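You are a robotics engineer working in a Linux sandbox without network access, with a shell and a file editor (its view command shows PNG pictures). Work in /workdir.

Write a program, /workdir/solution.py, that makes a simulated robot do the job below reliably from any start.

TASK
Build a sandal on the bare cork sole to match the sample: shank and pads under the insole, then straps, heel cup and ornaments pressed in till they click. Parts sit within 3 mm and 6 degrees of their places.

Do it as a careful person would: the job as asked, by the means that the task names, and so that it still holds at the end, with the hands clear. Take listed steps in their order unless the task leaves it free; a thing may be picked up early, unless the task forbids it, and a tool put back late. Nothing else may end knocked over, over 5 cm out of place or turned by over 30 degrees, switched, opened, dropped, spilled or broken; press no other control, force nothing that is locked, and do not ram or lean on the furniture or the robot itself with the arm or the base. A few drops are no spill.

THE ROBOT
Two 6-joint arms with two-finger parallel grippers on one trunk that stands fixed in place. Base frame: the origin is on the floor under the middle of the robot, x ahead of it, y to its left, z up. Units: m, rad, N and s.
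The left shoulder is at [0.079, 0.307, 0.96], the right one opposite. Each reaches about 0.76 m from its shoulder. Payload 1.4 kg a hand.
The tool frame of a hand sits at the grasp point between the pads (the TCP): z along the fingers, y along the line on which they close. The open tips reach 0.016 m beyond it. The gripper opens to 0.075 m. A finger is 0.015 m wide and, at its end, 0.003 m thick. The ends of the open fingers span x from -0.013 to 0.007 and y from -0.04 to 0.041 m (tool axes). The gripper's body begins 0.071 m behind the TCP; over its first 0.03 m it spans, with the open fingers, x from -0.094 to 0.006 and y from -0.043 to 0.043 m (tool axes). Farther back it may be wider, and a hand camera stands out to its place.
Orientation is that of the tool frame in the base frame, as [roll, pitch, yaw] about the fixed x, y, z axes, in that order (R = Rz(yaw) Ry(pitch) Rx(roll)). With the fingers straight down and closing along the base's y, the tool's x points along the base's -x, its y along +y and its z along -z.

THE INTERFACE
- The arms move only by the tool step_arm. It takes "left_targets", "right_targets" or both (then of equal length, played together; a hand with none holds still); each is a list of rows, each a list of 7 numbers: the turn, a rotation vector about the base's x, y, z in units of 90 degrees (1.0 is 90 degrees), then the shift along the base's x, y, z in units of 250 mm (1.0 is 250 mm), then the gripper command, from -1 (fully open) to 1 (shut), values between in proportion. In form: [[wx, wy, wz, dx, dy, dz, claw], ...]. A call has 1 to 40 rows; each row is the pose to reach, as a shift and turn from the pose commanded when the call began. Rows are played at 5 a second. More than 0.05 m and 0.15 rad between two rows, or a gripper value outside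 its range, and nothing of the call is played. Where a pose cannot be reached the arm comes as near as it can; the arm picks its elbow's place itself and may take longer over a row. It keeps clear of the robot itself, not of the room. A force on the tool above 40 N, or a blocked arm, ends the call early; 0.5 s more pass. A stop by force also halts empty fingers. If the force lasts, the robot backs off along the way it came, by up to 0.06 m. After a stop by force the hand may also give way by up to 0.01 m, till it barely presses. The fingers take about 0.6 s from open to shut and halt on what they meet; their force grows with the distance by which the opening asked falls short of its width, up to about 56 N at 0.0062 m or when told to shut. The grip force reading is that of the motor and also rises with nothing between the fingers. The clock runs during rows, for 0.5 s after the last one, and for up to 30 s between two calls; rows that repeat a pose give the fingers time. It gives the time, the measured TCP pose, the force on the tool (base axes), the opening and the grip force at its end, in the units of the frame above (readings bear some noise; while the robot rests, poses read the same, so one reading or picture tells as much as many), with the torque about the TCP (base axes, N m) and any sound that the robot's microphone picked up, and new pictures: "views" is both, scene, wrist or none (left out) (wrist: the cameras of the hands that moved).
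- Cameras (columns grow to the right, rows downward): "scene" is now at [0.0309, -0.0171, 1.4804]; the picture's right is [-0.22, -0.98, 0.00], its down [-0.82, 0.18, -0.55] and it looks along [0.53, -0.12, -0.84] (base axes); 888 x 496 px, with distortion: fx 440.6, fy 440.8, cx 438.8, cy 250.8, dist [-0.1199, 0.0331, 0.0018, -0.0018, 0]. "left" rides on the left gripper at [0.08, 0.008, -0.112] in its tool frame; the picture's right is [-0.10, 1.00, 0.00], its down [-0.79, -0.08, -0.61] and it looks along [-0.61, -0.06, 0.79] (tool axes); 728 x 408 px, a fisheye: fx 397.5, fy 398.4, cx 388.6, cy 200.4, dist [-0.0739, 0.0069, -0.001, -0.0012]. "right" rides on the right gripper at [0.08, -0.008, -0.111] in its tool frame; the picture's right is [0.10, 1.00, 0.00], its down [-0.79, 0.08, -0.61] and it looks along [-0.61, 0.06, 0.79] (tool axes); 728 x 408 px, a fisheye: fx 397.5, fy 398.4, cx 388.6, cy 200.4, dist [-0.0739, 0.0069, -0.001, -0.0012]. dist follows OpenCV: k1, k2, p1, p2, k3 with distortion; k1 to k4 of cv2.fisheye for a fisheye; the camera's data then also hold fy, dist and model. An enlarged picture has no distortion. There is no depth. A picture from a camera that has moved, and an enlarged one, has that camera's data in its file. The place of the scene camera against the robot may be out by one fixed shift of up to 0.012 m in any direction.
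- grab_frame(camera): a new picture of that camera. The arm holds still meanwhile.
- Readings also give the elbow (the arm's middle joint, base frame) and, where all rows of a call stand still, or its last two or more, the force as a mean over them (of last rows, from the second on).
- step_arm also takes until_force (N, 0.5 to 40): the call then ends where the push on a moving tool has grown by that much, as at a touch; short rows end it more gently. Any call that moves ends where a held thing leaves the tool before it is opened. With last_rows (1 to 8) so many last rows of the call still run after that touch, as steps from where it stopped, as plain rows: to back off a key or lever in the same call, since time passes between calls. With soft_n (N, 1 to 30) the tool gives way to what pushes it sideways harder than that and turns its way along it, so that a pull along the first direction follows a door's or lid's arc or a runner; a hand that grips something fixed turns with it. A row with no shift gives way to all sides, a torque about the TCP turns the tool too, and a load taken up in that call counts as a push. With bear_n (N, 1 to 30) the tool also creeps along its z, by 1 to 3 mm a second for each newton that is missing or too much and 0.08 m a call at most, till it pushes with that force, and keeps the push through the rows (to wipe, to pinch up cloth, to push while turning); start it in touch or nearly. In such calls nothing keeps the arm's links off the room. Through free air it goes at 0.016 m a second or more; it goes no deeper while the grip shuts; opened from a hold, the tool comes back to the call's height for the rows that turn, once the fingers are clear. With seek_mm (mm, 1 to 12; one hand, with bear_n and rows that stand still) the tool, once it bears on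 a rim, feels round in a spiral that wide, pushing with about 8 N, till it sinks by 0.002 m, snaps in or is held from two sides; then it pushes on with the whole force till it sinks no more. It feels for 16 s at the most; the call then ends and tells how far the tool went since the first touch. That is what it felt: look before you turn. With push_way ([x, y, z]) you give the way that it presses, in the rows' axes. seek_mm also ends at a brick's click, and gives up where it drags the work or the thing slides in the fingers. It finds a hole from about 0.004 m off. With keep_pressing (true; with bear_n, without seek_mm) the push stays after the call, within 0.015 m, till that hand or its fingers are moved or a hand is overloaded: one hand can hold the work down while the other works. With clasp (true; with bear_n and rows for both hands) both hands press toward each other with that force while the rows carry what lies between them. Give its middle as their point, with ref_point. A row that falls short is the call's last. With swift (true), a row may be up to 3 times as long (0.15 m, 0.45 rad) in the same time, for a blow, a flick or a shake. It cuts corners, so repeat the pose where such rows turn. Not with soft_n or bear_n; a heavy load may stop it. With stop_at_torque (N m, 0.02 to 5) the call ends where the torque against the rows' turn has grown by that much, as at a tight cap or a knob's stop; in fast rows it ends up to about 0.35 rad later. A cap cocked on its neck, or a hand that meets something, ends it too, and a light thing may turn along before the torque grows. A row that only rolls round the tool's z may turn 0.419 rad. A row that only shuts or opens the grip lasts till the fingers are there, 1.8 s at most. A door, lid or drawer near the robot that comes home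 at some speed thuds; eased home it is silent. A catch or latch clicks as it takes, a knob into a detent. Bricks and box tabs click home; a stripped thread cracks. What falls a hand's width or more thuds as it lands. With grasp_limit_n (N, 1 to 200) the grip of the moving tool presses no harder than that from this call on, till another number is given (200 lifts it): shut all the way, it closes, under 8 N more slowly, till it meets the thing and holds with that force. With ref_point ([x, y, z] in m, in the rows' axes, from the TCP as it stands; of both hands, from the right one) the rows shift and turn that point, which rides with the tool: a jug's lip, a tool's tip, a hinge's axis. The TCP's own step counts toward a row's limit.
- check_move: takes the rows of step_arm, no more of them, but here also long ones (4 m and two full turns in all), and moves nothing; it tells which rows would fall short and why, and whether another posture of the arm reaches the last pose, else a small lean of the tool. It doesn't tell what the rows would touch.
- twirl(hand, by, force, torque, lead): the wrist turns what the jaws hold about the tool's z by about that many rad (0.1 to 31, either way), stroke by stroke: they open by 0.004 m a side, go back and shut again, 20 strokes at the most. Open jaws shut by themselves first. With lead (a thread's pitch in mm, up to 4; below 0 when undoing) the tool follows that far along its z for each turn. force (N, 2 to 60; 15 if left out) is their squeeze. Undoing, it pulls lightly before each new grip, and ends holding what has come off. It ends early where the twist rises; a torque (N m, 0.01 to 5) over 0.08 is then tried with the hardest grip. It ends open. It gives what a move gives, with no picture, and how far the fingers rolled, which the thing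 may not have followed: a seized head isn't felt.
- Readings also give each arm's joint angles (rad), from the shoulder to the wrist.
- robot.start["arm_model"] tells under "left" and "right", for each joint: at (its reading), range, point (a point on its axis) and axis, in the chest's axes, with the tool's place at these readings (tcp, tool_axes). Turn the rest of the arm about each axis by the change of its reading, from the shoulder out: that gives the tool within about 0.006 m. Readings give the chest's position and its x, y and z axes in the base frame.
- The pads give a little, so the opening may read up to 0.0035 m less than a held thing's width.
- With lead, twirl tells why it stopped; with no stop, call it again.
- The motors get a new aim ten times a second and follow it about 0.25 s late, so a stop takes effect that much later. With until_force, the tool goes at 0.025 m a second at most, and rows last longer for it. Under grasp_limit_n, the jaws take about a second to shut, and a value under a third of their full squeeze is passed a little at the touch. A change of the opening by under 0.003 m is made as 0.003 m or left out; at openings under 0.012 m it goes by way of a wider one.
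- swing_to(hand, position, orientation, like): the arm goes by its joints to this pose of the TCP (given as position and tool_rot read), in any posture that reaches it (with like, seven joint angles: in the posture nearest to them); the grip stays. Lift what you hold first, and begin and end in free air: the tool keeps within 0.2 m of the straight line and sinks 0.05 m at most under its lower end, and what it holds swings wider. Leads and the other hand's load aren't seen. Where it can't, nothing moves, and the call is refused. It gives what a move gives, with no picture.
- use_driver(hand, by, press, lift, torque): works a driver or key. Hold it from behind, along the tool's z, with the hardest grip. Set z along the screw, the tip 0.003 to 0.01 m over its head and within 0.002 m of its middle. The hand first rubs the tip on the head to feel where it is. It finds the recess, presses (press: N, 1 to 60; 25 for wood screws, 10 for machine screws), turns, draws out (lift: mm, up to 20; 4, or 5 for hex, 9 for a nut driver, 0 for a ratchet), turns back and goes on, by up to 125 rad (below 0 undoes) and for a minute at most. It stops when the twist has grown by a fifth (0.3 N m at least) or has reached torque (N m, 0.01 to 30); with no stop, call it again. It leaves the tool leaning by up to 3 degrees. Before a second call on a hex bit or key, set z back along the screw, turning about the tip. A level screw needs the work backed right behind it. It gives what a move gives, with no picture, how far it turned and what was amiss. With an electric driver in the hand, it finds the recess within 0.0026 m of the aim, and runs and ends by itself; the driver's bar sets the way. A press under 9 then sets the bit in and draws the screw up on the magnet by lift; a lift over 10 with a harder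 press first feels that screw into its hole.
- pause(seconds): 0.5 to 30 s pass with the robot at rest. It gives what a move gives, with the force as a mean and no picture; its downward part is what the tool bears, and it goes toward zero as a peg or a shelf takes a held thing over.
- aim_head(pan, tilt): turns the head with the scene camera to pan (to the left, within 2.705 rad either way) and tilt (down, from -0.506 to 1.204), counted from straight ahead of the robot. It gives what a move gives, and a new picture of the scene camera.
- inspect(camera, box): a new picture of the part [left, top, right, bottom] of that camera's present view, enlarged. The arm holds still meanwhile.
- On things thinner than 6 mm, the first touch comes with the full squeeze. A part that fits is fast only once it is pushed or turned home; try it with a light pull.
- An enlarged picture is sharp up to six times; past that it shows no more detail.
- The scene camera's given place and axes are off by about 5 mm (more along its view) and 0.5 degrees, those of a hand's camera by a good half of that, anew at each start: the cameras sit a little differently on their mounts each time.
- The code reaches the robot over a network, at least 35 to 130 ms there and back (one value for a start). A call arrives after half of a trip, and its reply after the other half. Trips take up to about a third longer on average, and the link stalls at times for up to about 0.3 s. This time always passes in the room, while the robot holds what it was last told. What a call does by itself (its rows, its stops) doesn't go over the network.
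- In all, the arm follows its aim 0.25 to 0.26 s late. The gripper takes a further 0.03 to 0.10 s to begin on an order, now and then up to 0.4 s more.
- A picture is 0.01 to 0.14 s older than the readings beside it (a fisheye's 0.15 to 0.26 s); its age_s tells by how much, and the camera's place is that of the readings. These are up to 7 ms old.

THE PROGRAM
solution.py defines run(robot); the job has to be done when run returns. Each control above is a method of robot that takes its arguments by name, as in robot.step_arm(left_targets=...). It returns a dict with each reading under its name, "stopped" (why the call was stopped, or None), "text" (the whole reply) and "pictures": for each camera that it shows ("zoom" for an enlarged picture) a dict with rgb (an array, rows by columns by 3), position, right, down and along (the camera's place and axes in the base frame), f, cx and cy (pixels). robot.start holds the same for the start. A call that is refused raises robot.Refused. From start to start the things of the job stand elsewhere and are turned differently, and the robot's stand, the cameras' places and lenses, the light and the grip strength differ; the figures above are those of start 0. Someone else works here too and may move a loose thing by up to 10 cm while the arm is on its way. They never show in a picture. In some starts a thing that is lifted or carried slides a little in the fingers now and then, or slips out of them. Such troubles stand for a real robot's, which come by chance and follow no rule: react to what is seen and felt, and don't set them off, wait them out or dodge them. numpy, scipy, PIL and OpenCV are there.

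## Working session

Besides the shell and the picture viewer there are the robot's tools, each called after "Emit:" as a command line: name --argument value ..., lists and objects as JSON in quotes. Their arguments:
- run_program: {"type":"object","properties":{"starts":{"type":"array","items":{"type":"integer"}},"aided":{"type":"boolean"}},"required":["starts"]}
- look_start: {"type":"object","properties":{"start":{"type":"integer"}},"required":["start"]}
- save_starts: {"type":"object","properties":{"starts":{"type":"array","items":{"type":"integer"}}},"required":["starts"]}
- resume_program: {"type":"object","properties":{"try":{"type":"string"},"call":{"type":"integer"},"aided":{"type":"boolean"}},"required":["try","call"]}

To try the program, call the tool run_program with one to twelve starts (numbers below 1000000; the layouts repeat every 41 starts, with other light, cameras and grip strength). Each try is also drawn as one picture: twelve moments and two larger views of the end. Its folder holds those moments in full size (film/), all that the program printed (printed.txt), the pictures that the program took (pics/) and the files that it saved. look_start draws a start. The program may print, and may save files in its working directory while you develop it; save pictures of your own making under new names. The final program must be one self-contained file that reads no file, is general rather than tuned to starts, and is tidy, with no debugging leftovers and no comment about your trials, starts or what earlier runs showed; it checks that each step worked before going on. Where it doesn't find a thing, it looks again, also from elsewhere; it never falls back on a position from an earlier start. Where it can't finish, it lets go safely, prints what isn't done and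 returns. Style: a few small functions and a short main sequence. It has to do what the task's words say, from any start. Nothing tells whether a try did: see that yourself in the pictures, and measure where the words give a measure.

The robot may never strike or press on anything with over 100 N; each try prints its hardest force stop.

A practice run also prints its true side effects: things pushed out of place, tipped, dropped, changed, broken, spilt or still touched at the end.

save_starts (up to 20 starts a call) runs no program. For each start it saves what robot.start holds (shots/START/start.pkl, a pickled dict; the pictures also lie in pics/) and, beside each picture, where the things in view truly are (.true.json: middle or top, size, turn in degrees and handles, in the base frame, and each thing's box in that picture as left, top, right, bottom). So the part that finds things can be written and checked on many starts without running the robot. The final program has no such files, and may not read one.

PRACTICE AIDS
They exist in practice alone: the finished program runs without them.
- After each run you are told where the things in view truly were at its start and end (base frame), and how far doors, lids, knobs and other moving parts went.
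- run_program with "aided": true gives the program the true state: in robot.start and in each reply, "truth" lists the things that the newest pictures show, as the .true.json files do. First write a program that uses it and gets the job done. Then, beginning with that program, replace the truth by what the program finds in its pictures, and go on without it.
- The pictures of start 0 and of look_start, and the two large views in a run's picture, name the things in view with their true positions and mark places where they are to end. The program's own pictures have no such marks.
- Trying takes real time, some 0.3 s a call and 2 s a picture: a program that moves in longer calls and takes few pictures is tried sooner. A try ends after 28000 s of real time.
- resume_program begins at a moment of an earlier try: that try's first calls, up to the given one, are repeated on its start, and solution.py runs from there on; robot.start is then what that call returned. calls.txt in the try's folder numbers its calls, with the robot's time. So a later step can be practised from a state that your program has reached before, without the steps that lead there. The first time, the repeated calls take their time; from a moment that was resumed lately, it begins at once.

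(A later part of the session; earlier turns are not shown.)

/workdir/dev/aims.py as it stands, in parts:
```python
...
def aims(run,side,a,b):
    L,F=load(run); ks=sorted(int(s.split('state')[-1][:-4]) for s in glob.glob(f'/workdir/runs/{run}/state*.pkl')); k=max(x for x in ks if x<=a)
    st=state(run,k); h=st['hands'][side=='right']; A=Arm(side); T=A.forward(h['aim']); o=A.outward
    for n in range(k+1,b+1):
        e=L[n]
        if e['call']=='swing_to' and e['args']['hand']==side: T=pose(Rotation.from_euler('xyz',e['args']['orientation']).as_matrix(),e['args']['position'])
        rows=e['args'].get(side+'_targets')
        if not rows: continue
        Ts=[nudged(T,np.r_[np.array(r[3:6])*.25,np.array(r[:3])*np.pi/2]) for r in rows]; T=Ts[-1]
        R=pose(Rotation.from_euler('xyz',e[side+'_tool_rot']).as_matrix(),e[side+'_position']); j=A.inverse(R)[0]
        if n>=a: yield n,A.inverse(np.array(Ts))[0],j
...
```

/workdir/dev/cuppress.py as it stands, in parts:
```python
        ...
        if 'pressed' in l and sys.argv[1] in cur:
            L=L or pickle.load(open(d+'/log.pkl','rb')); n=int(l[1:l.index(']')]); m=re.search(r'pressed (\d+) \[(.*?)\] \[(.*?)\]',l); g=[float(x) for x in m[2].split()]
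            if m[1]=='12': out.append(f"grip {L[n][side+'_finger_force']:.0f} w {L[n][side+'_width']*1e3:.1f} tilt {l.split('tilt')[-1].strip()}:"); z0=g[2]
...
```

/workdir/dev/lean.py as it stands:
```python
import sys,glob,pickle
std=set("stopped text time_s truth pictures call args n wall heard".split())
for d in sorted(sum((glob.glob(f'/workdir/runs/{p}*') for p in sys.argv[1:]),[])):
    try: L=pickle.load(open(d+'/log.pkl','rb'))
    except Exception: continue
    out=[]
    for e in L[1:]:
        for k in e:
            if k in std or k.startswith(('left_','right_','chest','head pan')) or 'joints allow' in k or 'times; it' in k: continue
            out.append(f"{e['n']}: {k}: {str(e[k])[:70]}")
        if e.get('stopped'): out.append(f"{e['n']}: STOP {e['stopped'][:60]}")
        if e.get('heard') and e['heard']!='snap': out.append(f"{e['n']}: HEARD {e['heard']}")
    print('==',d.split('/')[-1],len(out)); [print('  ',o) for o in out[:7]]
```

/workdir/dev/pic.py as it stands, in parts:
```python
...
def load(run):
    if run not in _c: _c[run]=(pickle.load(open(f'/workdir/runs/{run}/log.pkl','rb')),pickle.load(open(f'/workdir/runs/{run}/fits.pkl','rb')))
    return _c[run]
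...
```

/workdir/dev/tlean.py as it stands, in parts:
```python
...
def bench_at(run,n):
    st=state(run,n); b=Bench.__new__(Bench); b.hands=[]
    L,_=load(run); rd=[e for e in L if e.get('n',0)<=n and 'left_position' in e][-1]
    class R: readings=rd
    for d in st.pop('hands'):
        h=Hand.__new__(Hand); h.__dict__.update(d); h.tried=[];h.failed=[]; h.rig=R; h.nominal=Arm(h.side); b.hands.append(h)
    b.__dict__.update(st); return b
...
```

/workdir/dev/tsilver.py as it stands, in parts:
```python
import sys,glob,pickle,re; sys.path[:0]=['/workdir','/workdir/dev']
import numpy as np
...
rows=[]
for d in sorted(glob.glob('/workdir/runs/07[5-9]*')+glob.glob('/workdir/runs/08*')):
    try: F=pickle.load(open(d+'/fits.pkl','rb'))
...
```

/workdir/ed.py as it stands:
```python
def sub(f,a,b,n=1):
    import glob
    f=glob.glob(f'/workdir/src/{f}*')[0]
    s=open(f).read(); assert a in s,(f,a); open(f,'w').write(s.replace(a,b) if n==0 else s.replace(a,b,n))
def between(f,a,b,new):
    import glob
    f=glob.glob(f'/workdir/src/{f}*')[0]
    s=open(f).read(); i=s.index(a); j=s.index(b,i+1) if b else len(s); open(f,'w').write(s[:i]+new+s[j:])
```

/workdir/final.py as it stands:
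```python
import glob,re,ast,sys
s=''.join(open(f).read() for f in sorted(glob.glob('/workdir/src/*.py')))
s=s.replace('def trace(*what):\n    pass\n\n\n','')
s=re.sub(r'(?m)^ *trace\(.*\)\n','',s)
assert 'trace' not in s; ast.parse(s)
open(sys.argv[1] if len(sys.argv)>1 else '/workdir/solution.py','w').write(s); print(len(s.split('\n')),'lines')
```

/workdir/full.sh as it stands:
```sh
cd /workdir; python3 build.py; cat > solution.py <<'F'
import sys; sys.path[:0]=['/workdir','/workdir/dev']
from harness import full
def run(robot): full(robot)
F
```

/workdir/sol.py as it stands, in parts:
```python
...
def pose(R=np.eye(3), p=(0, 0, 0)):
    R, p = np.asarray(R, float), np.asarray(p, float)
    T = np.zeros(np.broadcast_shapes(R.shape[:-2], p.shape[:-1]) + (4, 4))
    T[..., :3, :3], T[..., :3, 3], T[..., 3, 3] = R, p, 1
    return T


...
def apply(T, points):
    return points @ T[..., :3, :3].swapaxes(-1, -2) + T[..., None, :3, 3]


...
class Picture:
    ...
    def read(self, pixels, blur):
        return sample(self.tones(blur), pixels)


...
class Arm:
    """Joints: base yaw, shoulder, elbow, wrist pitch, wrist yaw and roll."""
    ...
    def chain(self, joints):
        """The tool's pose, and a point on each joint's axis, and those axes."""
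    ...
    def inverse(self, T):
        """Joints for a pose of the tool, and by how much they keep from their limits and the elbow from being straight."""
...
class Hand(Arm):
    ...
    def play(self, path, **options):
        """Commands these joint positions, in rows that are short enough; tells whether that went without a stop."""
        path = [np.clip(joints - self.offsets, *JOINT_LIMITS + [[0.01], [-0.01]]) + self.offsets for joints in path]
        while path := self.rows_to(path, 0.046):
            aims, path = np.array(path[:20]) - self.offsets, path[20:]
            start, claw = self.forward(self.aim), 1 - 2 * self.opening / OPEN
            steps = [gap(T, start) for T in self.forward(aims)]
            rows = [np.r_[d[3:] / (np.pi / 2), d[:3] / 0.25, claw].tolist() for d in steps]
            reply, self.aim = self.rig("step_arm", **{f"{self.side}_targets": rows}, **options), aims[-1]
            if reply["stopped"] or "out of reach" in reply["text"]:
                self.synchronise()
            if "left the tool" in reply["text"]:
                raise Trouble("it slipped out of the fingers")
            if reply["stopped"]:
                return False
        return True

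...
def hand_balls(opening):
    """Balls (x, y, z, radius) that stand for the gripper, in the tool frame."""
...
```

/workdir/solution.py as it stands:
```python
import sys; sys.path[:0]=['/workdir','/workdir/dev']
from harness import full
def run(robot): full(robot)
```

```bash
cd /workdir; cat > dev/tbody.py <<'EOF'
import sys,glob,pickle,re; sys.path[:0]=['/workdir','/workdir/dev']
from sol import *
np.set_printoptions(precision=2,suppress=True,linewidth=200)
for d in sorted(glob.glob('/workdir/runs/07[5-9]*')+glob.glob('/workdir/runs/08*')):
    try: L=pickle.load(open(d+'/log.pkl','rb'))
    except Exception: continue
    for e in L[1:]:
        for k in e:
            if 'out of reach' in k:
                side=k.split()[0]; a=Arm(side)
                T=pose(Rotation.from_euler('xyz',e[side+'_tool_rot']).as_matrix(),e[side+'_position']); q=a.inverse(T)[0]
                b=hand_balls(round(e[side+'_width']*1e3)); P=apply(T,b[:,:3]); x,y,z=P.T
                plate=np.hypot(np.maximum(x-0.16,0),np.maximum(np.abs(z-0.826)-0.032,0))-0.002-b[:,3]
                i=plate.argmin(); pts=a.chain(q)[1]
                print(d[-12:],e['n'],side[0],len(e['args'].get(side+'_targets',[])),re.sub(r'\s+',' ',str(e[k]))[:110].replace("the arm would meet the robot's",''),'| tcp',T[:3,3],'q',q,'plate %.0f'%(plate[i]*1e3),(b[i]*1e3).round())
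EOF
python3 dev/tbody.py | cut -c1-290 | tail -25
```

```text
/075_start95 262 r 9 row 6 (row 6:  body; short by 0.006 m and 0.0 rad) | tcp [ 0.22 -0.29  0.8 ] q [ 0.33 -0.07  2.7   0.48  0.   -1.12] plate 17 [  0.  35. -75.  12.]
/076_start99 174 l 7 row 7 (row 7:  body; short by 0.004 m and 0.017 rad) | tcp [0.19 0.3  0.8 ] q [-0.29  0.66  2.2   0.99  0.17  0.26] plate 1 [  8. -26.  17.   0.]
/076_start99 198 l 7 row 2 (row 2:  body; short by 0.004 m and 0.0 rad) | tcp [0.17 0.3  0.78] q [ 0.24  0.69  2.25  0.9  -0.12 -0.16] plate -1 [ 6. 30. -8.  1.]
/076_start99 200 l 20 row 1 (row 1:  body; short by 0.03 m and 0.0 rad) | tcp [0.18 0.3  0.78] q [ 0.24  0.69  2.24  0.9  -0.13 -0.16] plate -3 [  6.  45. -12.   1.]
/076_start99 247 l 7 row 7 (row 7:  body; short by 0.003 m and 0.017 rad) | tcp [0.19 0.3  0.8 ] q [-0.29  0.71  2.13  1.06  0.15  0.23] plate -0 [  8. -26.  17.   0.]
/076_start99 248 l 9 row 1 (row 1:  body; short by 0.026 m and 0.0 rad) | tcp [0.19 0.3  0.8 ] q [-0.29  0.71  2.13  1.07  0.15  0.23] plate -2 [  6. -42.   8.   0.]
/076_start99 273 l 7 row 3 (row 3:  body; short by 0.011 m and 0.0 rad) | tcp [0.17 0.3  0.78] q [ 0.22  0.69  2.26  0.91 -0.11 -0.16] plate -3 [  6.  32. -16.   2.]
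/076_start99 294 l 6 row 3 (row 3:  body; short by 0.004 m and 0.0 rad) | tcp [0.19 0.3  0.79] q [-0.38  0.71  2.2   0.97  0.2   0.28] plate 4 [  6. -21.   4.   1.]
/076_start99 297 l 20 row 1 (row 1:  body; short by 0.025 m and 0.0 rad) | tcp [0.19 0.3  0.79] q [-0.37  0.7   2.2   0.97  0.2   0.28] plate 3 [  6. -21.   8.   0.]
078_start140 182 l 5 row 2 (row 2:  body; short by 0.003 m and 0.0 rad) | tcp [0.18 0.3  0.8 ] q [ 0.11  0.34  2.42  0.8  -0.03 -0.12] plate 1 [ 6. 20. 12.  0.]
080_start110 293 r 6 row 3 (row 3:  body; short by 0.005 m and 0.0 rad) | tcp [ 0.27 -0.05  0.78] q [ 1.23  1.04  1.46  1.23 -0.51 -0.92] plate -1 [ -44.    0. -155.   38.]
084_start136 233 r 5 row 2 (row 2:  body; short by 0.006 m and 0.0 rad) | tcp [ 0.22 -0.29  0.8 ] q [ 0.33 -0.07  2.69  0.51 -0.   -1.11] plate 19 [  0.  35. -75.  12.]
084_start138 324 l 13 row 13 (row 13:  body; short by 0.004 m and 0.017 rad) | tcp [0.29 0.16 0.83] q [-0.82  0.18  2.35  0.58  0.71 -1.53] plate 5 [  85.    0. -115.   23.]
085_start142 222 l 16 row 12 (row 12:  body; short by 0.004 m and 0.052 rad) | tcp [0.28 0.19 0.82] q [-0.87  0.22  2.38  0.72  0.85 -1.84] plate 6 [  85.    0. -115.   23.]
085_start142 229 l 7 row 4 (row 4:  body; short by 0.016 m and 0.0 rad) | tcp [0.29 0.19 0.8 ] q [-0.84  0.22  2.52  0.39  0.88 -1.67] plate 6 [  85.    0. -115.   23.]
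```

```bash
cd /workdir; python3 -c "
from ed import *
sub('60','(85, 0, -115, 23)','(85, 0, -115, 27)')"; ./full.sh; python3 final.py /tmp/f.py
```

```text
2228 lines
```

Emit:
run_program --starts '[148,149,150,151,152,164,181,184]' --aided true

```text
start 148: the program ran to its end; ended at 1063 s after 542 calls; force stops 0; side effects: none; picture: runs/086_start148/film.png
truly, at the start (base frame, m): cork sole middle [0.396, -0.022, 0.757], turned 172.0 degrees; shoe shank middle [0.479, 0.252, 0.755], turned 177.0 degrees; heel pad middle [0.596, 0.267, 0.744], turned -115.0 degrees; forefoot pad middle [0.4, 0.161, 0.744], turned -54.0 degrees; leather insole middle [0.304, 0.281, 0.756], turned 175.0 degrees; heel cup middle [0.508, -0.294, 0.763], turned -18.0 degrees; toe strap middle [0.272, -0.177, 0.749], turned 95.0 degrees; wide strap middle [0.365, -0.315, 0.767], turned 178.0 degrees; instep strap middle [0.358, -0.413, 0.753], turned -125.0 degrees; small dome stud middle [0.379, -0.199, 0.747], turned -115.0 degrees; sandal buckle middle [0.555, -0.376, 0.762], turned -178.0 degrees; large dome stud middle [0.453, -0.447, 0.747], turned 147.0 degrees; insole rest middle [0.305, 0.282, 0.747], turned -95.0 degrees; sample sign middle [0.59, -0.255, 0.765], turned -90.0 degrees; ornament stand middle [0.518, -0.377, 0.749], turned -88.0 degrees; finished sandal middle [0.561, 0.024, 0.795], turned -172.0 degrees
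truly, at the end (base frame, m): cork sole middle [0.396, -0.022, 0.757], turned 172.0 degrees; shoe shank middle [0.4, -0.005, 0.768], turned 172.0 degrees; forefoot pad middle [0.387, -0.075, 0.766], turned -8.0 degrees; leather insole middle [0.395, -0.022, 0.773], turned 172.0 degrees; heel cup middle [0.41, 0.077, 0.793], turned 172.0 degrees; toe strap middle [0.383, -0.095, 0.782], turned -8.0 degrees; wide strap middle [0.393, -0.052, 0.791], turned 172.0 degrees; instep strap middle [0.401, 0.0, 0.802], turned 172.0 degrees; small dome stud middle [0.383, -0.095, 0.802], turned -138.0 degrees; sandal buckle middle [0.393, -0.052, 0.818], turned 172.0 degrees; large dome stud middle [0.401, 0.0, 0.842], turned -151.0 degrees; insole rest middle [0.305, 0.282, 0.747], turned -95.0 degrees
heel pad: the heel pad is not where it was

start 149: the program ran to its end; ended at 1108 s after 536 calls; force stops 0; side effects: none; picture: runs/086_start149/film.png
truly, at the start (base frame, m): cork sole middle [0.427, 0.106, 0.757], turned -174.0 degrees; shoe shank middle [0.488, 0.318, 0.755], turned -178.0 degrees; heel pad middle [0.372, 0.464, 0.744], turned 177.0 degrees; forefoot pad middle [0.292, 0.188, 0.744], turned -59.0 degrees; leather insole middle [0.287, 0.398, 0.756], turned 180.0 degrees; heel cup middle [0.387, -0.334, 0.763], turned -99.0 degrees; toe strap middle [0.284, 0.097, 0.749], turned -170.0 degrees; wide strap middle [0.269, -0.329, 0.757], turned -127.0 degrees; instep strap middle [0.344, -0.177, 0.753], turned -139.0 degrees; small dome stud middle [0.299, -0.042, 0.747], turned -147.0 degrees; sandal buckle middle [0.533, -0.211, 0.762], turned -177.0 degrees; large dome stud middle [0.288, -0.005, 0.747], turned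 136.0 degrees; insole rest middle [0.288, 0.4, 0.747], turned -90.0 degrees; shank block middle [0.488, 0.318, 0.746], turned -88.0 degrees; ornament stand middle [0.495, -0.213, 0.749], turned -87.0 degrees; finished sandal middle [0.569, 0.103, 0.795], turned -178.0 degrees
truly, at the end (base frame, m): cork sole middle [0.426, 0.107, 0.757], turned -174.0 degrees; shoe shank middle [0.426, 0.125, 0.768], turned -174.0 degrees; heel pad middle [0.418, 0.197, 0.766], turned -62.0 degrees; forefoot pad middle [0.431, 0.054, 0.766], turned 6.0 degrees; leather insole middle [0.426, 0.107, 0.773], turned -174.0 degrees; heel cup middle [0.417, 0.207, 0.793], turned -174.0 degrees; toe strap middle [0.431, 0.034, 0.782], turned -174.0 degrees; wide strap middle [0.43, 0.078, 0.791], turned 6.0 degrees; instep strap middle [0.426, 0.13, 0.802], turned 6.0 degrees; small dome stud middle [0.431, 0.034, 0.802], turned -65.0 degrees; sandal buckle middle [0.43, 0.078, 0.818], turned -174.0 degrees; large dome stud middle [0.426, 0.13, 0.842], turned -144.0 degrees; vacuum flask middle [0.35, -0.67, 1.086], turned 0.0 degrees; insole rest middle [0.288, 0.4, 0.747], turned -90.0 degrees; flask cup middle [0.35, -0.67, 1.192], turned 0.0 degrees

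start 150: the program ran to its end; ended at 1439 s after 697 calls; force stops 0; side effects: none; picture: runs/086_start150/film.png
truly, at the start (base frame, m): cork sole middle [0.515, 0.22, 0.757], turned 93.0 degrees; shoe shank middle [0.665, 0.427, 0.755], turned 156.0 degrees; heel pad middle [0.57, 0.363, 0.744], turned 93.0 degrees; forefoot pad middle [0.633, 0.338, 0.744], turned -86.0 degrees; leather insole middle [0.463, 0.441, 0.756], turned -176.0 degrees; heel cup middle [0.505, 0.072, 0.763], turned -29.0 degrees; toe strap middle [0.411, 0.103, 0.749], turned 113.0 degrees; wide strap middle [0.492, -0.316, 0.757], turned 125.0 degrees; instep strap middle [0.449, -0.152, 0.753], turned -33.0 degrees; small dome stud middle [0.581, -0.251, 0.747], turned 87.0 degrees; sandal buckle middle [0.73, -0.157, 0.762], turned 174.0 degrees; large dome stud middle [0.545, -0.063, 0.747], turned -81.0 degrees; insole rest middle [0.464, 0.442, 0.747], turned -86.0 degrees; ornament stand middle [0.692, -0.152, 0.749], turned -96.0 degrees
truly, at the end (base frame, m): cork sole middle [0.512, 0.221, 0.757], turned 92.0 degrees; shoe shank middle [0.529, 0.219, 0.768], turned 92.0 degrees; heel pad middle [0.602, 0.222, 0.766], turned 44.0 degrees; forefoot pad middle [0.459, 0.219, 0.766], turned -88.0 degrees; leather insole middle [0.512, 0.221, 0.773], turned 92.0 degrees; heel cup middle [0.612, 0.223, 0.793], turned 92.0 degrees; toe strap middle [0.438, 0.221, 0.782], turned 92.0 degrees; wide strap middle [0.482, 0.218, 0.791], turned 92.0 degrees; instep strap middle [0.534, 0.219, 0.802], turned 91.0 degrees; small dome stud middle [0.438, 0.221, 0.802], turned -7.0 degrees; sandal buckle middle [0.482, 0.218, 0.818], turned 93.0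 degrees; large dome stud middle [0.534, 0.219, 0.842], turned -112.0 degrees; vacuum flask middle [0.5, -0.62, 1.086], turned 0.0 degrees
shank: something is in the way of the fingers

start 151: the program ran to its end; ended at 1341 s after 630 calls; force stops 0; side effects: none; picture: runs/086_start151/film.png
truly, at the start (base frame, m): cork sole middle [0.425, 0.084, 0.757], turned -180.0 degrees; shoe shank middle [0.443, 0.339, 0.755], turned -163.0 degrees; heel pad middle [0.39, 0.452, 0.744], turned -158.0 degrees; forefoot pad middle [0.32, 0.107, 0.744], turned -142.0 degrees; leather insole middle [0.294, 0.335, 0.756], turned 176.0 degrees; heel cup middle [0.434, -0.113, 0.763], turned 138.0 degrees; toe strap middle [0.305, -0.027, 0.749], turned 15.0 degrees; wide strap middle [0.308, -0.135, 0.757], turned -36.0 degrees; instep strap middle [0.304, -0.271, 0.753], turned 71.0 degrees; small dome stud middle [0.368, -0.378, 0.747], turned -78.0 degrees; sandal buckle middle [0.525, -0.256, 0.762], turned 177.0 degrees; large dome stud middle [0.482, -0.351, 0.747], turned -1.0 degrees; ornament stand middle [0.488, -0.254, 0.749], turned -93.0 degrees; finished sandal middle [0.56, 0.097, 0.795], turned 176.0 degrees; insole rest middle [0.295, 0.336, 0.747], turned -94.0 degrees; sample sign middle [0.59, -0.155, 0.765], turned -90.0 degrees
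truly, at the end (base frame, m): cork sole middle [0.425, 0.083, 0.757], turned -180.0 degrees; shoe shank middle [0.426, 0.101, 0.768], turned -180.0 degrees; heel pad middle [0.425, 0.173, 0.766], turned -111.0 degrees; forefoot pad middle [0.424, 0.03, 0.766], turned -179.0 degrees; leather insole middle [0.424, 0.083, 0.773], turned -180.0 degrees; heel cup middle [0.425, 0.183, 0.793], turned -179.0 degrees; toe strap middle [0.423, 0.009, 0.782], turned 0.0 degrees; wide strap middle [0.426, 0.053, 0.791], turned 0.0 degrees; instep strap middle [0.426, 0.105, 0.802], turned -180.0 degrees; small dome stud middle [0.423, 0.009, 0.802], turned -139.0 degrees; sandal buckle middle [0.426, 0.053, 0.818], turned 1.0 degrees; large dome stud middle [0.426, 0.105, 0.842], turned -75.0 degrees; insole rest middle [0.295, 0.336, 0.747], turned -94.0 degrees; vacuum flask middle [0.35, -0.72, 1.086], turned 0.0 degrees; shank block middle [0.443, 0.339, 0.746], turned -73.0 degrees
toe strap: the toe strap is not where it was
wide strap: it slipped out of the fingers
buckle: it slipped out of the fingers

start 152: the program ran to its end; ended at 1259 s after 621 calls; force stops 0; side effects: none; picture: runs/086_start152/film.png
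truly, at the start (base frame, m): cork sole middle [0.51, 0.039, 0.757], turned -169.0 degrees; shoe shank middle [0.523, 0.362, 0.755], turned -163.0 degrees; heel pad middle [0.627, 0.383, 0.744], turned 7.0 degrees; forefoot pad middle [0.488, 0.223, 0.744], turned 46.0 degrees; leather insole middle [0.407, 0.398, 0.756], turned -171.0 degrees; heel cup middle [0.353, -0.288, 0.763], turned -153.0 degrees; toe strap middle [0.434, -0.171, 0.749], turned -65.0 degrees; wide strap middle [0.583, -0.193, 0.757], turned 49.0 degrees; instep strap middle [0.473, -0.339, 0.753], turned 155.0 degrees; small dome stud middle [0.455, -0.251, 0.747], turned -94.0 degrees; sandal buckle middle [0.664, -0.302, 0.762], turned 169.0 degrees; large dome stud middle [0.397, -0.017, 0.747], turned -94.0 degrees; insole rest middle [0.407, 0.399, 0.747], turned -81.0 degrees; shank block middle [0.523, 0.362, 0.746], turned -73.0 degrees; ornament stand middle [0.627, -0.295, 0.749], turned -101.0 degrees; sample sign middle [0.69, -0.155, 0.765], turned -90.0 degrees
truly, at the end (base frame, m): cork sole middle [0.507, 0.037, 0.757], turned -170.0 degrees; shoe shank middle [0.506, 0.054, 0.768], turned -170.0 degrees; heel pad middle [0.493, 0.126, 0.766], turned -27.0 degrees; forefoot pad middle [0.517, -0.016, 0.766], turned 9.0 degrees; leather insole middle [0.507, 0.037, 0.773], turned -170.0 degrees; heel cup middle [0.491, 0.136, 0.793], turned -170.0 degrees; toe strap middle [0.517, -0.036, 0.782], turned 10.0 degrees; wide strap middle [0.514, 0.008, 0.791], turned 10.0 degrees; instep strap middle [0.505, 0.059, 0.802], turned -170.0 degrees; small dome stud middle [0.517, -0.036, 0.802], turned -115.0 degrees; sandal buckle middle [0.514, 0.008, 0.818], turned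 -170.0 degrees; large dome stud middle [0.505, 0.059, 0.842], turned -23.0 degrees; insole rest middle [0.407, 0.4, 0.747], turned -81.0 degrees; vacuum flask middle [0.45, -0.72, 1.086], turned 0.0 degrees
instep strap: the instep strap is not where it was

start 164: the program ran to its end; ended at 1586 s after 740 calls; force stops 0; side effects: none; picture: runs/086_start164/film.png
truly, at the start (base frame, m): cork sole middle [0.569, -0.141, 0.757], turned -180.0 degrees; shoe shank middle [0.586, 0.181, 0.755], turned -157.0 degrees; heel pad middle [0.698, 0.248, 0.744], turned 167.0 degrees; forefoot pad middle [0.513, 0.262, 0.744], turned -31.0 degrees; leather insole middle [0.44, 0.148, 0.756], turned 174.0 degrees; heel cup middle [0.467, -0.15, 0.763], turned 0.0 degrees; toe strap middle [0.549, -0.358, 0.749], turned 146.0 degrees; wide strap middle [0.453, -0.045, 0.757], turned -147.0 degrees; instep strap middle [0.441, -0.559, 0.753], turned 77.0 degrees; small dome stud middle [0.449, -0.228, 0.747], turned 29.0 degrees; sandal buckle middle [0.673, -0.518, 0.762], turned 172.0 degrees; large dome stud middle [0.617, -0.432, 0.747], turned -72.0 degrees; insole rest middle [0.441, 0.15, 0.747], turned -96.0 degrees; shank block middle [0.586, 0.181, 0.746], turned -67.0 degrees
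truly, at the end (base frame, m): cork sole middle [0.566, -0.143, 0.757], turned -179.0 degrees; shoe shank middle [0.567, -0.125, 0.768], turned 1.0 degrees; heel pad middle [0.565, -0.053, 0.766], turned 124.0 degrees; forefoot pad middle [0.567, -0.197, 0.766], turned 1.0 degrees; leather insole middle [0.566, -0.142, 0.773], turned -178.0 degrees; heel cup middle [0.565, -0.043, 0.793], turned -178.0 degrees; toe strap middle [0.565, -0.217, 0.782], turned -179.0 degrees; wide strap middle [0.568, -0.172, 0.791], turned 1.0 degrees; instep strap middle [0.567, -0.12, 0.802], turned -179.0 degrees; small dome stud middle [0.565, -0.217, 0.802], turned 14.0 degrees; sandal buckle middle [0.568, -0.172, 0.818], turned -179.0 degrees; large dome stud middle [0.567, -0.12, 0.842], turned -41.0 degrees
shank: something is in the way of the fingers
heel pad: the heel pad is not where it was

start 181: the program ran to its end; ended at 1406 s after 689 calls; force stops 0; side effects: none; picture: runs/086_start181/film.png
truly, at the start (base frame, m): cork sole middle [0.381, 0.194, 0.757], turned -176.0 degrees; shoe shank middle [0.369, 0.43, 0.755], turned -160.0 degrees; heel pad middle [0.179, 0.298, 0.744], turned -18.0 degrees; forefoot pad middle [0.543, 0.408, 0.744], turned 93.0 degrees; leather insole middle [0.263, 0.375, 0.756], turned 177.0 degrees; heel cup middle [0.519, -0.341, 0.763], turned 36.0 degrees; toe strap middle [0.287, -0.09, 0.749], turned 8.0 degrees; wide strap middle [0.309, -0.298, 0.757], turned 60.0 degrees; instep strap middle [0.201, -0.214, 0.753], turned 106.0 degrees; small dome stud middle [0.362, -0.114, 0.747], turned -101.0 degrees; sandal buckle middle [0.542, -0.224, 0.762], turned 180.0 degrees; large dome stud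 middle [0.373, 0.017, 0.747], turned -110.0 degrees; insole rest middle [0.263, 0.376, 0.747], turned -93.0 degrees; shank block middle [0.369, 0.43, 0.746], turned -70.0 degrees; finished sandal middle [0.526, 0.093, 0.795], turned 179.0 degrees; sample sign middle [0.54, -0.105, 0.765], turned -90.0 degrees
truly, at the end (base frame, m): cork sole middle [0.382, 0.194, 0.757], turned -176.0 degrees; shoe shank middle [0.382, 0.211, 0.768], turned 4.0 degrees; heel pad middle [0.377, 0.284, 0.766], turned -140.0 degrees; forefoot pad middle [0.385, 0.139, 0.766], turned 4.0 degrees; leather insole middle [0.382, 0.193, 0.773], turned -176.0 degrees; heel cup middle [0.376, 0.293, 0.793], turned -176.0 degrees; toe strap middle [0.384, 0.12, 0.782], turned 4.0 degrees; wide strap middle [0.385, 0.164, 0.791], turned 4.0 degrees; instep strap middle [0.382, 0.216, 0.802], turned -177.0 degrees; small dome stud middle [0.384, 0.12, 0.802], turned -37.0 degrees; sandal buckle middle [0.385, 0.164, 0.818], turned -177.0 degrees; large dome stud middle [0.382, 0.216, 0.842], turned 14.0 degrees; vacuum flask middle [0.3, -0.67, 1.086], turned 0.0 degrees; insole rest middle [0.263, 0.376, 0.747], turned -93.0 degrees; shank block middle [0.369, 0.43, 0.746], turned -70.0 degrees
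heel pad: the heel pad is not where it was
heel pad: the heel pad is not held as it should be
heel pad: the heel pad is not held as it should be

start 184: the program ran to its end; ended at 1386 s after 661 calls; force stops 0; side effects: none; picture: runs/086_start184/film.png
truly, at the start (base frame, m): cork sole middle [0.543, 0.009, 0.757], turned 174.0 degrees; shoe shank middle [0.556, 0.259, 0.755], turned -155.0 degrees; heel pad middle [0.616, 0.507, 0.744], turned -57.0 degrees; forefoot pad middle [0.394, 0.148, 0.744], turned 153.0 degrees; leather insole middle [0.387, 0.324, 0.756], turned -175.0 degrees; heel cup middle [0.457, -0.38, 0.763], turned -123.0 degrees; toe strap middle [0.397, -0.003, 0.749], turned 127.0 degrees; wide strap middle [0.407, -0.265, 0.757], turned -19.0 degrees; instep strap middle [0.62, -0.321, 0.753], turned -157.0 degrees; small dome stud middle [0.383, -0.166, 0.747], turned -109.0 degrees; sandal buckle middle [0.589, -0.201, 0.762], turned 179.0 degrees; large dome stud middle [0.44, 0.047, 0.747], turned 172.0 degrees; insole rest middle [0.387, 0.325, 0.747], turned -85.0 degrees; ornament stand middle [0.552, -0.2, 0.749], turned -91.0 degrees; shank block middle [0.556, 0.259, 0.746], turned -65.0 degrees; sample sign middle [0.69, -0.155, 0.765], turned -90.0 degrees
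truly, at the end (base frame, m): cork sole middle [0.541, 0.009, 0.757], turned 174.0 degrees; shoe shank middle [0.544, 0.026, 0.768], turned 175.0 degrees; heel pad middle [0.55, 0.098, 0.766], turned -96.0 degrees; forefoot pad middle [0.536, -0.045, 0.766], turned 174.0 degrees; leather insole middle [0.54, 0.01, 0.773], turned 174.0 degrees; heel cup middle [0.552, 0.108, 0.793], turned 174.0 degrees; toe strap middle [0.531, -0.064, 0.782], turned -6.0 degrees; wide strap middle [0.539, -0.021, 0.791], turned -6.0 degrees; instep strap middle [0.545, 0.031, 0.802], turned 174.0 degrees; small dome stud middle [0.531, -0.064, 0.802], turned -172.0 degrees; sandal buckle middle [0.539, -0.021, 0.818], turned 174.0 degrees; large dome stud middle [0.545, 0.031, 0.842], turned 166.0 degrees; insole rest middle [0.387, 0.325, 0.747], turned -85.0 degrees; vacuum flask middle [0.45, -0.72, 1.086], turned 0.0 degrees
```

```bash
cd /workdir; python3 dev/lean.py 086 | grep -v "so far" | cut -c1-150 | head -40; cp -r src bak/src_086; python3 final.py; grep -n "open(\|import \|print(" solution.py; grep -n "#" solution.py | cut -c1-110; ls runs/086_start184 | grep -v "^f0\|^state"
```

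```text
== 086_start148 0
== 086_start149 0
== 086_start150 152
   508: stopped in row 5 (left hand): the arm was blocked; the commanded pose is now the measured one
   508: STOP stopped in row 5 (left hand): the arm was blocked; the comma
== 086_start151 4
   298: stopped in row 6 (right hand): the held thing left the tool; the commanded pose is now the measured o
   298: STOP stopped in row 6 (right hand): the held thing left the tool;
   509: stopped in row 5 (right hand): the held thing left the tool; the commanded pose is now the measured o
   509: STOP stopped in row 5 (right hand): the held thing left the tool;
== 086_start152 57
   545: stopped in row 5 (right hand): the arm was blocked (hand on something outside); the commanded pose is
   545: STOP stopped in row 5 (right hand): the arm was blocked (hand on 
== 086_start164 205
   451: stopped in row 5 (right hand): the arm was blocked; the commanded pose is now the measured one
   451: STOP stopped in row 5 (right hand): the arm was blocked; the comm
   453: stopped in row 8 (right hand): the arm was blocked; the commanded pose is now the measured one
   453: STOP stopped in row 8 (right hand): the arm was blocked; the comm
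== 086_start181 40
   646: stopped in row 5 (right hand): the arm was blocked (hand on something outside); the commanded pose is
   646: STOP stopped in row 5 (right hand): the arm was blocked (hand on 
   648: stopped in row 8 (right hand): the arm was blocked (hand on something outside); the commanded pose is
   648: STOP stopped in row 8 (right hand): the arm was blocked (hand on 
== 086_start184 315
   229: stopped in row 3 (left hand): the arm was blocked (hand on something outside); the commanded pose is
   229: STOP stopped in row 3 (left hand): the arm was blocked (hand on s
2228 lines
6:import contextlib
7:import copy
8:import functools
9:import itertools
11:import cv2
12:import numpy as np
13:from scipy import ndimage, sparse
14:from scipy.interpolate import CubicSpline
15:from scipy.optimize import least_squares
16:from scipy.spatial.transform import Rotation
2177:            print(f"{name}: {trouble}")
2199:        print("A part came loose again and could not be pressed home.")
2224:        print(f"Stopped: {trouble}. Not fitted: {', '.join(loose(bench))}.")
22:# ---------------------------------------------------------------- geometry
85:# ---------------------------------------------------------------- solids
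227:# ---------------------------------------------------------------- the things, measured in mm
429:# ---------------------------------------------------------------- seeing
619:# ---------------------------------------------------------------- finding things on the table
880:# ---------------------------------------------------------------- the arms
1081:# ---------------------------------------------------------------- planning
1443:# ---------------------------------------------------------------- the bench
1723:# ---------------------------------------------------------------- taking and putting down
1862:# ---------------------------------------------------------------- fitting the parts
2125:# ---------------------------------------------------------------- the job
calls.txt
film
film.png
fits.pkl
log.pkl
pics
printed.txt
solution.py
trace.txt
```

```bash
cd /workdir; python3 final.py; wc -l solution.py; head -40 solution.py; python3 -c "import ast;ast.parse(open('solution.py').read());print('ok')"; grep -n "open(\|pickle\|truth" solution.py | head
```

```text
2228 lines
2227 solution.py
"""Builds a sandal: shank, pads and insole are laid into the sole, then straps, heel cup and ornaments are pressed in.

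All things are found by fitting their known shapes to the pictures. Each part is measured again in the fingers, in one
picture with its seat; an inlay is done when it is seen to lie in its hollow, any other part when it is heard to click.
"""
import contextlib
import copy
import functools
import itertools

import cv2
import numpy as np
from scipy import ndimage, sparse
from scipy.interpolate import CubicSpline
from scipy.optimize import least_squares
from scipy.spatial.transform import Rotation

MM = 0.001
UP = np.array([0.0, 0.0, 1.0])


# ---------------------------------------------------------------- geometry

def turn(axis, angle):
    """Rotation matrices about axis 0, 1 or 2."""
    angle = np.asarray(angle, float)
    i, j = (axis + 1) % 3, (axis + 2) % 3
    R = np.zeros(angle.shape + (3, 3))
    R[..., axis, axis] = 1
    R[..., i, i] = R[..., j, j] = np.cos(angle)
    R[..., j, i] = np.sin(angle)
    R[..., i, j] = -np.sin(angle)
    return R


def pose(R=np.eye(3), p=(0, 0, 0)):
    R, p = np.asarray(R, float), np.asarray(p, float)
    T = np.zeros(np.broadcast_shapes(R.shape[:-2], p.shape[:-1]) + (4, 4))
    T[..., :3, :3], T[..., :3, 3], T[..., 3, 3] = R, p, 1
    return T
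ok
```

Emit:
run_program --starts '[30,31,32,33,34,35]'

```text
start 30: the program ran to its end; ended at 1842 s after 813 calls; force stops 0; side effects: none; picture: runs/087_start30/film.png
truly, at the start (base frame, m): cork sole middle [0.519, -0.091, 0.757], turned -180.0 degrees; shoe shank middle [0.519, 0.222, 0.755], turned -165.0 degrees; heel pad middle [0.616, 0.279, 0.744], turned -137.0 degrees; forefoot pad middle [0.503, 0.319, 0.744], turned 17.0 degrees; leather insole middle [0.407, 0.19, 0.756], turned -178.0 degrees; heel cup middle [0.506, -0.305, 0.763], turned -152.0 degrees; toe strap middle [0.4, -0.026, 0.749], turned 88.0 degrees; wide strap middle [0.453, -0.397, 0.757], turned -180.0 degrees; instep strap middle [0.45, -0.536, 0.753], turned -66.0 degrees; small dome stud middle [0.438, -0.291, 0.747], turned -178.0 degrees; sandal buckle middle [0.632, -0.409, 0.762], turned 179.0 degrees; large dome stud middle [0.711, -0.421, 0.747], turned 5.0 degrees; insole rest middle [0.408, 0.192, 0.747], turned -88.0 degrees; shank block middle [0.519, 0.222, 0.746], turned -75.0 degrees; ornament stand middle [0.594, -0.408, 0.749], turned -91.0 degrees
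truly, at the end (base frame, m): cork sole middle [0.518, -0.091, 0.757], turned 179.0 degrees; shoe shank middle [0.521, -0.074, 0.768], turned -1.0 degrees; forefoot pad middle [0.517, -0.145, 0.766], turned -1.0 degrees; leather insole middle [0.518, -0.091, 0.773], turned 179.0 degrees; heel cup middle [0.521, 0.009, 0.793], turned 179.0 degrees; toe strap middle [0.514, -0.165, 0.782], turned 180.0 degrees; wide strap middle [0.519, -0.121, 0.791], turned 179.0 degrees; instep strap middle [0.521, -0.069, 0.802], turned -1.0 degrees; small dome stud middle [0.514, -0.165, 0.802], turned -165.0 degrees; sandal buckle middle [0.519, -0.121, 0.818], turned 179.0 degrees; large dome stud middle [0.521, -0.069, 0.842], turned 14.0 degrees
toe strap: the toe strap is not where it was
toe strap: it slipped out of the fingers
heel cup: it slipped out of the fingers
large stud: no hand can get at the large stud
large stud: no hand can get at the large stud
large stud: no hand can get at the large stud

start 31: the program ran to its end; ended at 1218 s after 594 calls; force stops 0; side effects: none; picture: runs/087_start31/film.png
truly, at the start (base frame, m): cork sole middle [0.401, 0.107, 0.757], turned -173.0 degrees; shoe shank middle [0.451, 0.435, 0.755], turned 156.0 degrees; heel pad middle [0.508, 0.344, 0.744], turned 80.0 degrees; forefoot pad middle [0.523, 0.453, 0.744], turned 81.0 degrees; leather insole middle [0.315, 0.399, 0.756], turned -178.0 degrees; heel cup middle [0.359, -0.342, 0.763], turned -22.0 degrees; toe strap middle [0.354, -0.174, 0.749], turned 175.0 degrees; wide strap middle [0.275, -0.073, 0.757], turned 8.0 degrees; instep strap middle [0.304, -0.256, 0.753], turned -135.0 degrees; small dome stud middle [0.389, -0.229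, 0.747], turned 180.0 degrees; sandal buckle middle [0.529, -0.204, 0.762], turned 178.0 degrees; large dome stud middle [0.43, -0.13, 0.747], turned 20.0 degrees; vacuum flask middle [0.35, -0.67, 1.086], turned 0.0 degrees; insole rest middle [0.315, 0.4, 0.747], turned -88.0 degrees; mug middle [0.31, -0.83, 1.007], turned 150.0 degrees; shank block middle [0.451, 0.435, 0.746], turned -114.0 degrees
truly, at the end (base frame, m): cork sole middle [0.4, 0.11, 0.757], turned -172.0 degrees; shoe shank middle [0.399, 0.127, 0.768], turned 8.0 degrees; forefoot pad middle [0.406, 0.057, 0.766], turned 7.0 degrees; leather insole middle [0.4, 0.11, 0.773], turned -172.0 degrees; heel cup middle [0.387, 0.209, 0.793], turned -172.0 degrees; toe strap middle [0.407, 0.036, 0.782], turned -172.0 degrees; wide strap middle [0.405, 0.081, 0.791], turned -172.0 degrees; instep strap middle [0.399, 0.132, 0.802], turned -173.0 degrees; small dome stud middle [0.407, 0.036, 0.802], turned 173.0 degrees; sandal buckle middle [0.405, 0.081, 0.818], turned -172.0 degrees; large dome stud middle [0.399, 0.132, 0.842], turned 88.0 degrees; insole rest middle [0.315, 0.4, 0.747], turned -88.0 degrees; vacuum flask middle [0.35, -0.67, 1.086], turned 0.0 degrees; flask cup middle [0.35, -0.67, 1.192], turned 0.0 degrees; shank block middle [0.452, 0.435, 0.746], turned -114.0 degrees
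heel pad: the heel pad is not where it was
instep strap: it slipped out of the fingers

start 32: the program ran to its end; ended at 1322 s after 667 calls; force stops 0; side effects: none; picture: runs/087_start32/film.png
truly, at the start (base frame, m): cork sole middle [0.533, -0.024, 0.757], turned 179.0 degrees; shoe shank middle [0.509, 0.274, 0.755], turned 170.0 degrees; heel pad middle [0.484, 0.185, 0.744], turned 115.0 degrees; forefoot pad middle [0.59, 0.198, 0.744], turned -135.0 degrees; leather insole middle [0.394, 0.27, 0.756], turned -177.0 degrees; heel cup middle [0.374, -0.216, 0.763], turned 150.0 degrees; toe strap middle [0.342, -0.008, 0.749], turned 93.0 degrees; wide strap middle [0.413, -0.083, 0.757], turned 106.0 degrees; instep strap middle [0.448, -0.411, 0.753], turned -153.0 degrees; small dome stud middle [0.429, -0.32, 0.747], turned -93.0 degrees; sandal buckle middle [0.609, -0.268, 0.762], turned -158.0 degrees; large dome stud middle [0.538, -0.416, 0.747], turned -24.0 degrees; insole rest middle [0.395, 0.271, 0.747], turned -87.0 degrees; shank block middle [0.509, 0.274, 0.746], turned -100.0 degrees; ornament stand middle [0.574, -0.282, 0.749], turned -68.0 degrees; finished sandal middle [0.654, -0.006, 0.795], turned 178.0 degrees
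truly, at the end (base frame, m): cork sole middle [0.531, -0.025, 0.757], turned 178.0 degrees; shoe shank middle [0.533, -0.008, 0.768], turned -1.0 degrees; heel pad middle [0.534, 0.065, 0.766], turned 155.0 degrees; forefoot pad middle [0.529, -0.079, 0.766], turned 179.0 degrees; leather insole middle [0.53, -0.025, 0.773], turned 179.0 degrees; heel cup middle [0.534, 0.074, 0.793], turned 178.0 degrees; toe strap middle [0.526, -0.099, 0.782], turned -1.0 degrees; wide strap middle [0.531, -0.055, 0.791], turned -1.0 degrees; instep strap middle [0.533, -0.003, 0.802], turned 178.0 degrees; small dome stud middle [0.526, -0.099, 0.802], turned -114.0 degrees; sandal buckle middle [0.531, -0.055, 0.818], turned 178.0 degrees; large dome stud middle [0.533, -0.003, 0.842], turned 20.0 degrees; insole rest middle [0.392, 0.269, 0.747], turned -87.0 degrees
insole: the insole cannot be lined up
insole: it slipped out of the fingers
insole: it slipped out of the fingers
instep strap: it slipped out of the fingers

start 33: the program ran to its end; ended at 1141 s after 597 calls; force stops 0; side effects: none; picture: runs/087_start33/film.png
truly, at the start (base frame, m): cork sole middle [0.355, 0.106, 0.757], turned 89.0 degrees; shoe shank middle [0.51, 0.296, 0.755], turned -175.0 degrees; heel pad middle [0.479, 0.389, 0.744], turned -154.0 degrees; forefoot pad middle [0.442, 0.217, 0.744], turned 11.0 degrees; leather insole middle [0.304, 0.31, 0.756], turned 170.0 degrees; heel cup middle [0.431, -0.15, 0.763], turned 160.0 degrees; toe strap middle [0.289, -0.092, 0.749], turned -178.0 degrees; wide strap middle [0.401, -0.036, 0.757], turned 180.0 degrees; instep strap middle [0.536, -0.428, 0.753], turned -7.0 degrees; small dome stud middle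 [0.301, -0.387, 0.747], turned -122.0 degrees; sandal buckle middle [0.467, -0.255, 0.762], turned -144.0 degrees; large dome stud middle [0.307, -0.291, 0.747], turned 27.0 degrees; ornament stand middle [0.437, -0.277, 0.749], turned -54.0 degrees; sample sign middle [0.59, -0.205, 0.765], turned -90.0 degrees; insole rest middle [0.305, 0.311, 0.747], turned -100.0 degrees; finished sandal middle [0.566, 0.009, 0.795], turned -180.0 degrees
truly, at the end (base frame, m): cork sole middle [0.354, 0.106, 0.757], turned 89.0 degrees; shoe shank middle [0.372, 0.103, 0.768], turned 89.0 degrees; heel pad middle [0.444, 0.103, 0.766], turned 172.0 degrees; forefoot pad middle [0.3, 0.107, 0.766], turned -91.0 degrees; leather insole middle [0.354, 0.106, 0.773], turned 89.0 degrees; heel cup middle [0.454, 0.103, 0.793], turned 89.0 degrees; toe strap middle [0.28, 0.109, 0.782], turned 89.0 degrees; wide strap middle [0.324, 0.105, 0.791], turned -91.0 degrees; instep strap middle [0.376, 0.103, 0.802], turned 89.0 degrees; small dome stud middle [0.28, 0.109, 0.802], turned 74.0 degrees; sandal buckle middle [0.324, 0.105, 0.818], turned -91.0 degrees; large dome stud middle [0.376, 0.103, 0.842], turned 29.0 degrees; insole rest middle [0.305, 0.311, 0.747], turned -100.0 degrees
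toe strap: the toe strap is not where it was

start 34: the program ran to its end; ended at 1287 s after 619 calls; force stops 0; side effects: none; picture: runs/087_start34/film.png
truly, at the start (base frame, m): cork sole middle [0.483, 0.017, 0.757], turned -177.0 degrees; shoe shank middle [0.47, 0.278, 0.755], turned -165.0 degrees; heel pad middle [0.47, 0.187, 0.744], turned 69.0 degrees; forefoot pad middle [0.298, 0.137, 0.744], turned 178.0 degrees; leather insole middle [0.361, 0.302, 0.756], turned -176.0 degrees; heel cup middle [0.41, -0.431, 0.763], turned -66.0 degrees; toe strap middle [0.353, -0.155, 0.749], turned 163.0 degrees; wide strap middle [0.365, -0.042, 0.757], turned 65.0 degrees; instep strap middle [0.391, -0.301, 0.753], turned 35.0 degrees; small dome stud middle [0.512, -0.156, 0.747], turned 128.0 degrees; sandal buckle middle [0.604, -0.341, 0.762], turned -156.0 degrees; large dome stud middle [0.297, -0.235, 0.747], turned -121.0 degrees; insole rest middle [0.362, 0.303, 0.747], turned -86.0 degrees; shank block middle [0.47, 0.278, 0.746], turned -75.0 degrees; finished sandal middle [0.622, 0.071, 0.795], turned -179.0 degrees; sample sign middle [0.64, -0.205, 0.765], turned -90.0 degrees
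truly, at the end (base frame, m): cork sole middle [0.482, 0.016, 0.757], turned -177.0 degrees; shoe shank middle [0.483, 0.034, 0.768], turned -177.0 degrees; heel pad middle [0.479, 0.106, 0.766], turned 160.0 degrees; forefoot pad middle [0.484, -0.038, 0.766], turned -177.0 degrees; leather insole middle [0.482, 0.016, 0.773], turned -177.0 degrees; heel cup middle [0.478, 0.116, 0.793], turned -177.0 degrees; toe strap middle [0.483, -0.058, 0.782], turned -177.0 degrees; wide strap middle [0.485, -0.014, 0.791], turned 3.0 degrees; instep strap middle [0.483, 0.038, 0.802], turned -177.0 degrees; small dome stud middle [0.483, -0.058, 0.802], turned 119.0 degrees; sandal buckle middle [0.485, -0.014, 0.818], turned -177.0 degrees; large dome stud middle [0.483, 0.038, 0.842], turned 167.0 degrees; insole rest middle [0.362, 0.303, 0.747], turned -86.0 degrees

start 35: the program ran to its end; ended at 1219 s after 590 calls; force stops 0; side effects: none; picture: runs/087_start35/film.png
truly, at the start (base frame, m): cork sole middle [0.275, 0.082, 0.757], turned -173.0 degrees; shoe shank middle [0.383, 0.386, 0.755], turned 159.0 degrees; heel pad middle [0.472, 0.416, 0.744], turned 119.0 degrees; forefoot pad middle [0.525, 0.508, 0.744], turned 153.0 degrees; leather insole middle [0.281, 0.356, 0.756], turned -178.0 degrees; heel cup middle [0.306, -0.194, 0.763], turned 12.0 degrees; toe strap middle [0.467, -0.029, 0.749], turned 46.0 degrees; wide strap middle [0.519, -0.303, 0.757], turned 13.0 degrees; instep strap middle [0.316, -0.329, 0.753], turned 167.0 degrees; small dome stud middle [0.548, -0.056, 0.747], turned -28.0 degrees; sandal buckle middle [0.553, -0.205, 0.762], turned -172.0 degrees; large dome stud middle [0.411, -0.286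, 0.747], turned -124.0 degrees; insole rest middle [0.282, 0.358, 0.747], turned -88.0 degrees; shank block middle [0.383, 0.386, 0.746], turned -111.0 degrees; vacuum flask middle [0.35, -0.67, 1.086], turned 0.0 degrees; finished sandal middle [0.487, 0.169, 0.795], turned -160.0 degrees
truly, at the end (base frame, m): cork sole middle [0.275, 0.082, 0.757], turned -173.0 degrees; shoe shank middle [0.274, 0.1, 0.768], turned 7.0 degrees; heel pad middle [0.264, 0.171, 0.766], turned -89.0 degrees; forefoot pad middle [0.281, 0.029, 0.766], turned -172.0 degrees; leather insole middle [0.275, 0.081, 0.773], turned -173.0 degrees; heel cup middle [0.264, 0.181, 0.793], turned -173.0 degrees; toe strap middle [0.282, 0.008, 0.782], turned 7.0 degrees; wide strap middle [0.28, 0.052, 0.791], turned 7.0 degrees; instep strap middle [0.274, 0.104, 0.802], turned -173.0 degrees; small dome stud middle [0.282, 0.008, 0.802], turned -22.0 degrees; sandal buckle middle [0.28, 0.052, 0.818], turned -173.0 degrees; large dome stud middle [0.274, 0.104, 0.842], turned 123.0 degrees; insole rest middle [0.282, 0.358, 0.747], turned -88.0 degrees; vacuum flask middle [0.35, -0.67, 1.086], turned 0.0 degrees; flask cup middle [0.35, -0.67, 1.192], turned 0.0 degrees; shank block middle [0.383, 0.386, 0.746], turned -111.0 degrees
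toe strap: the toe strap is not where it was
toe strap: the toe strap is not where it was
heel cup: the heel cup is not where it was
```

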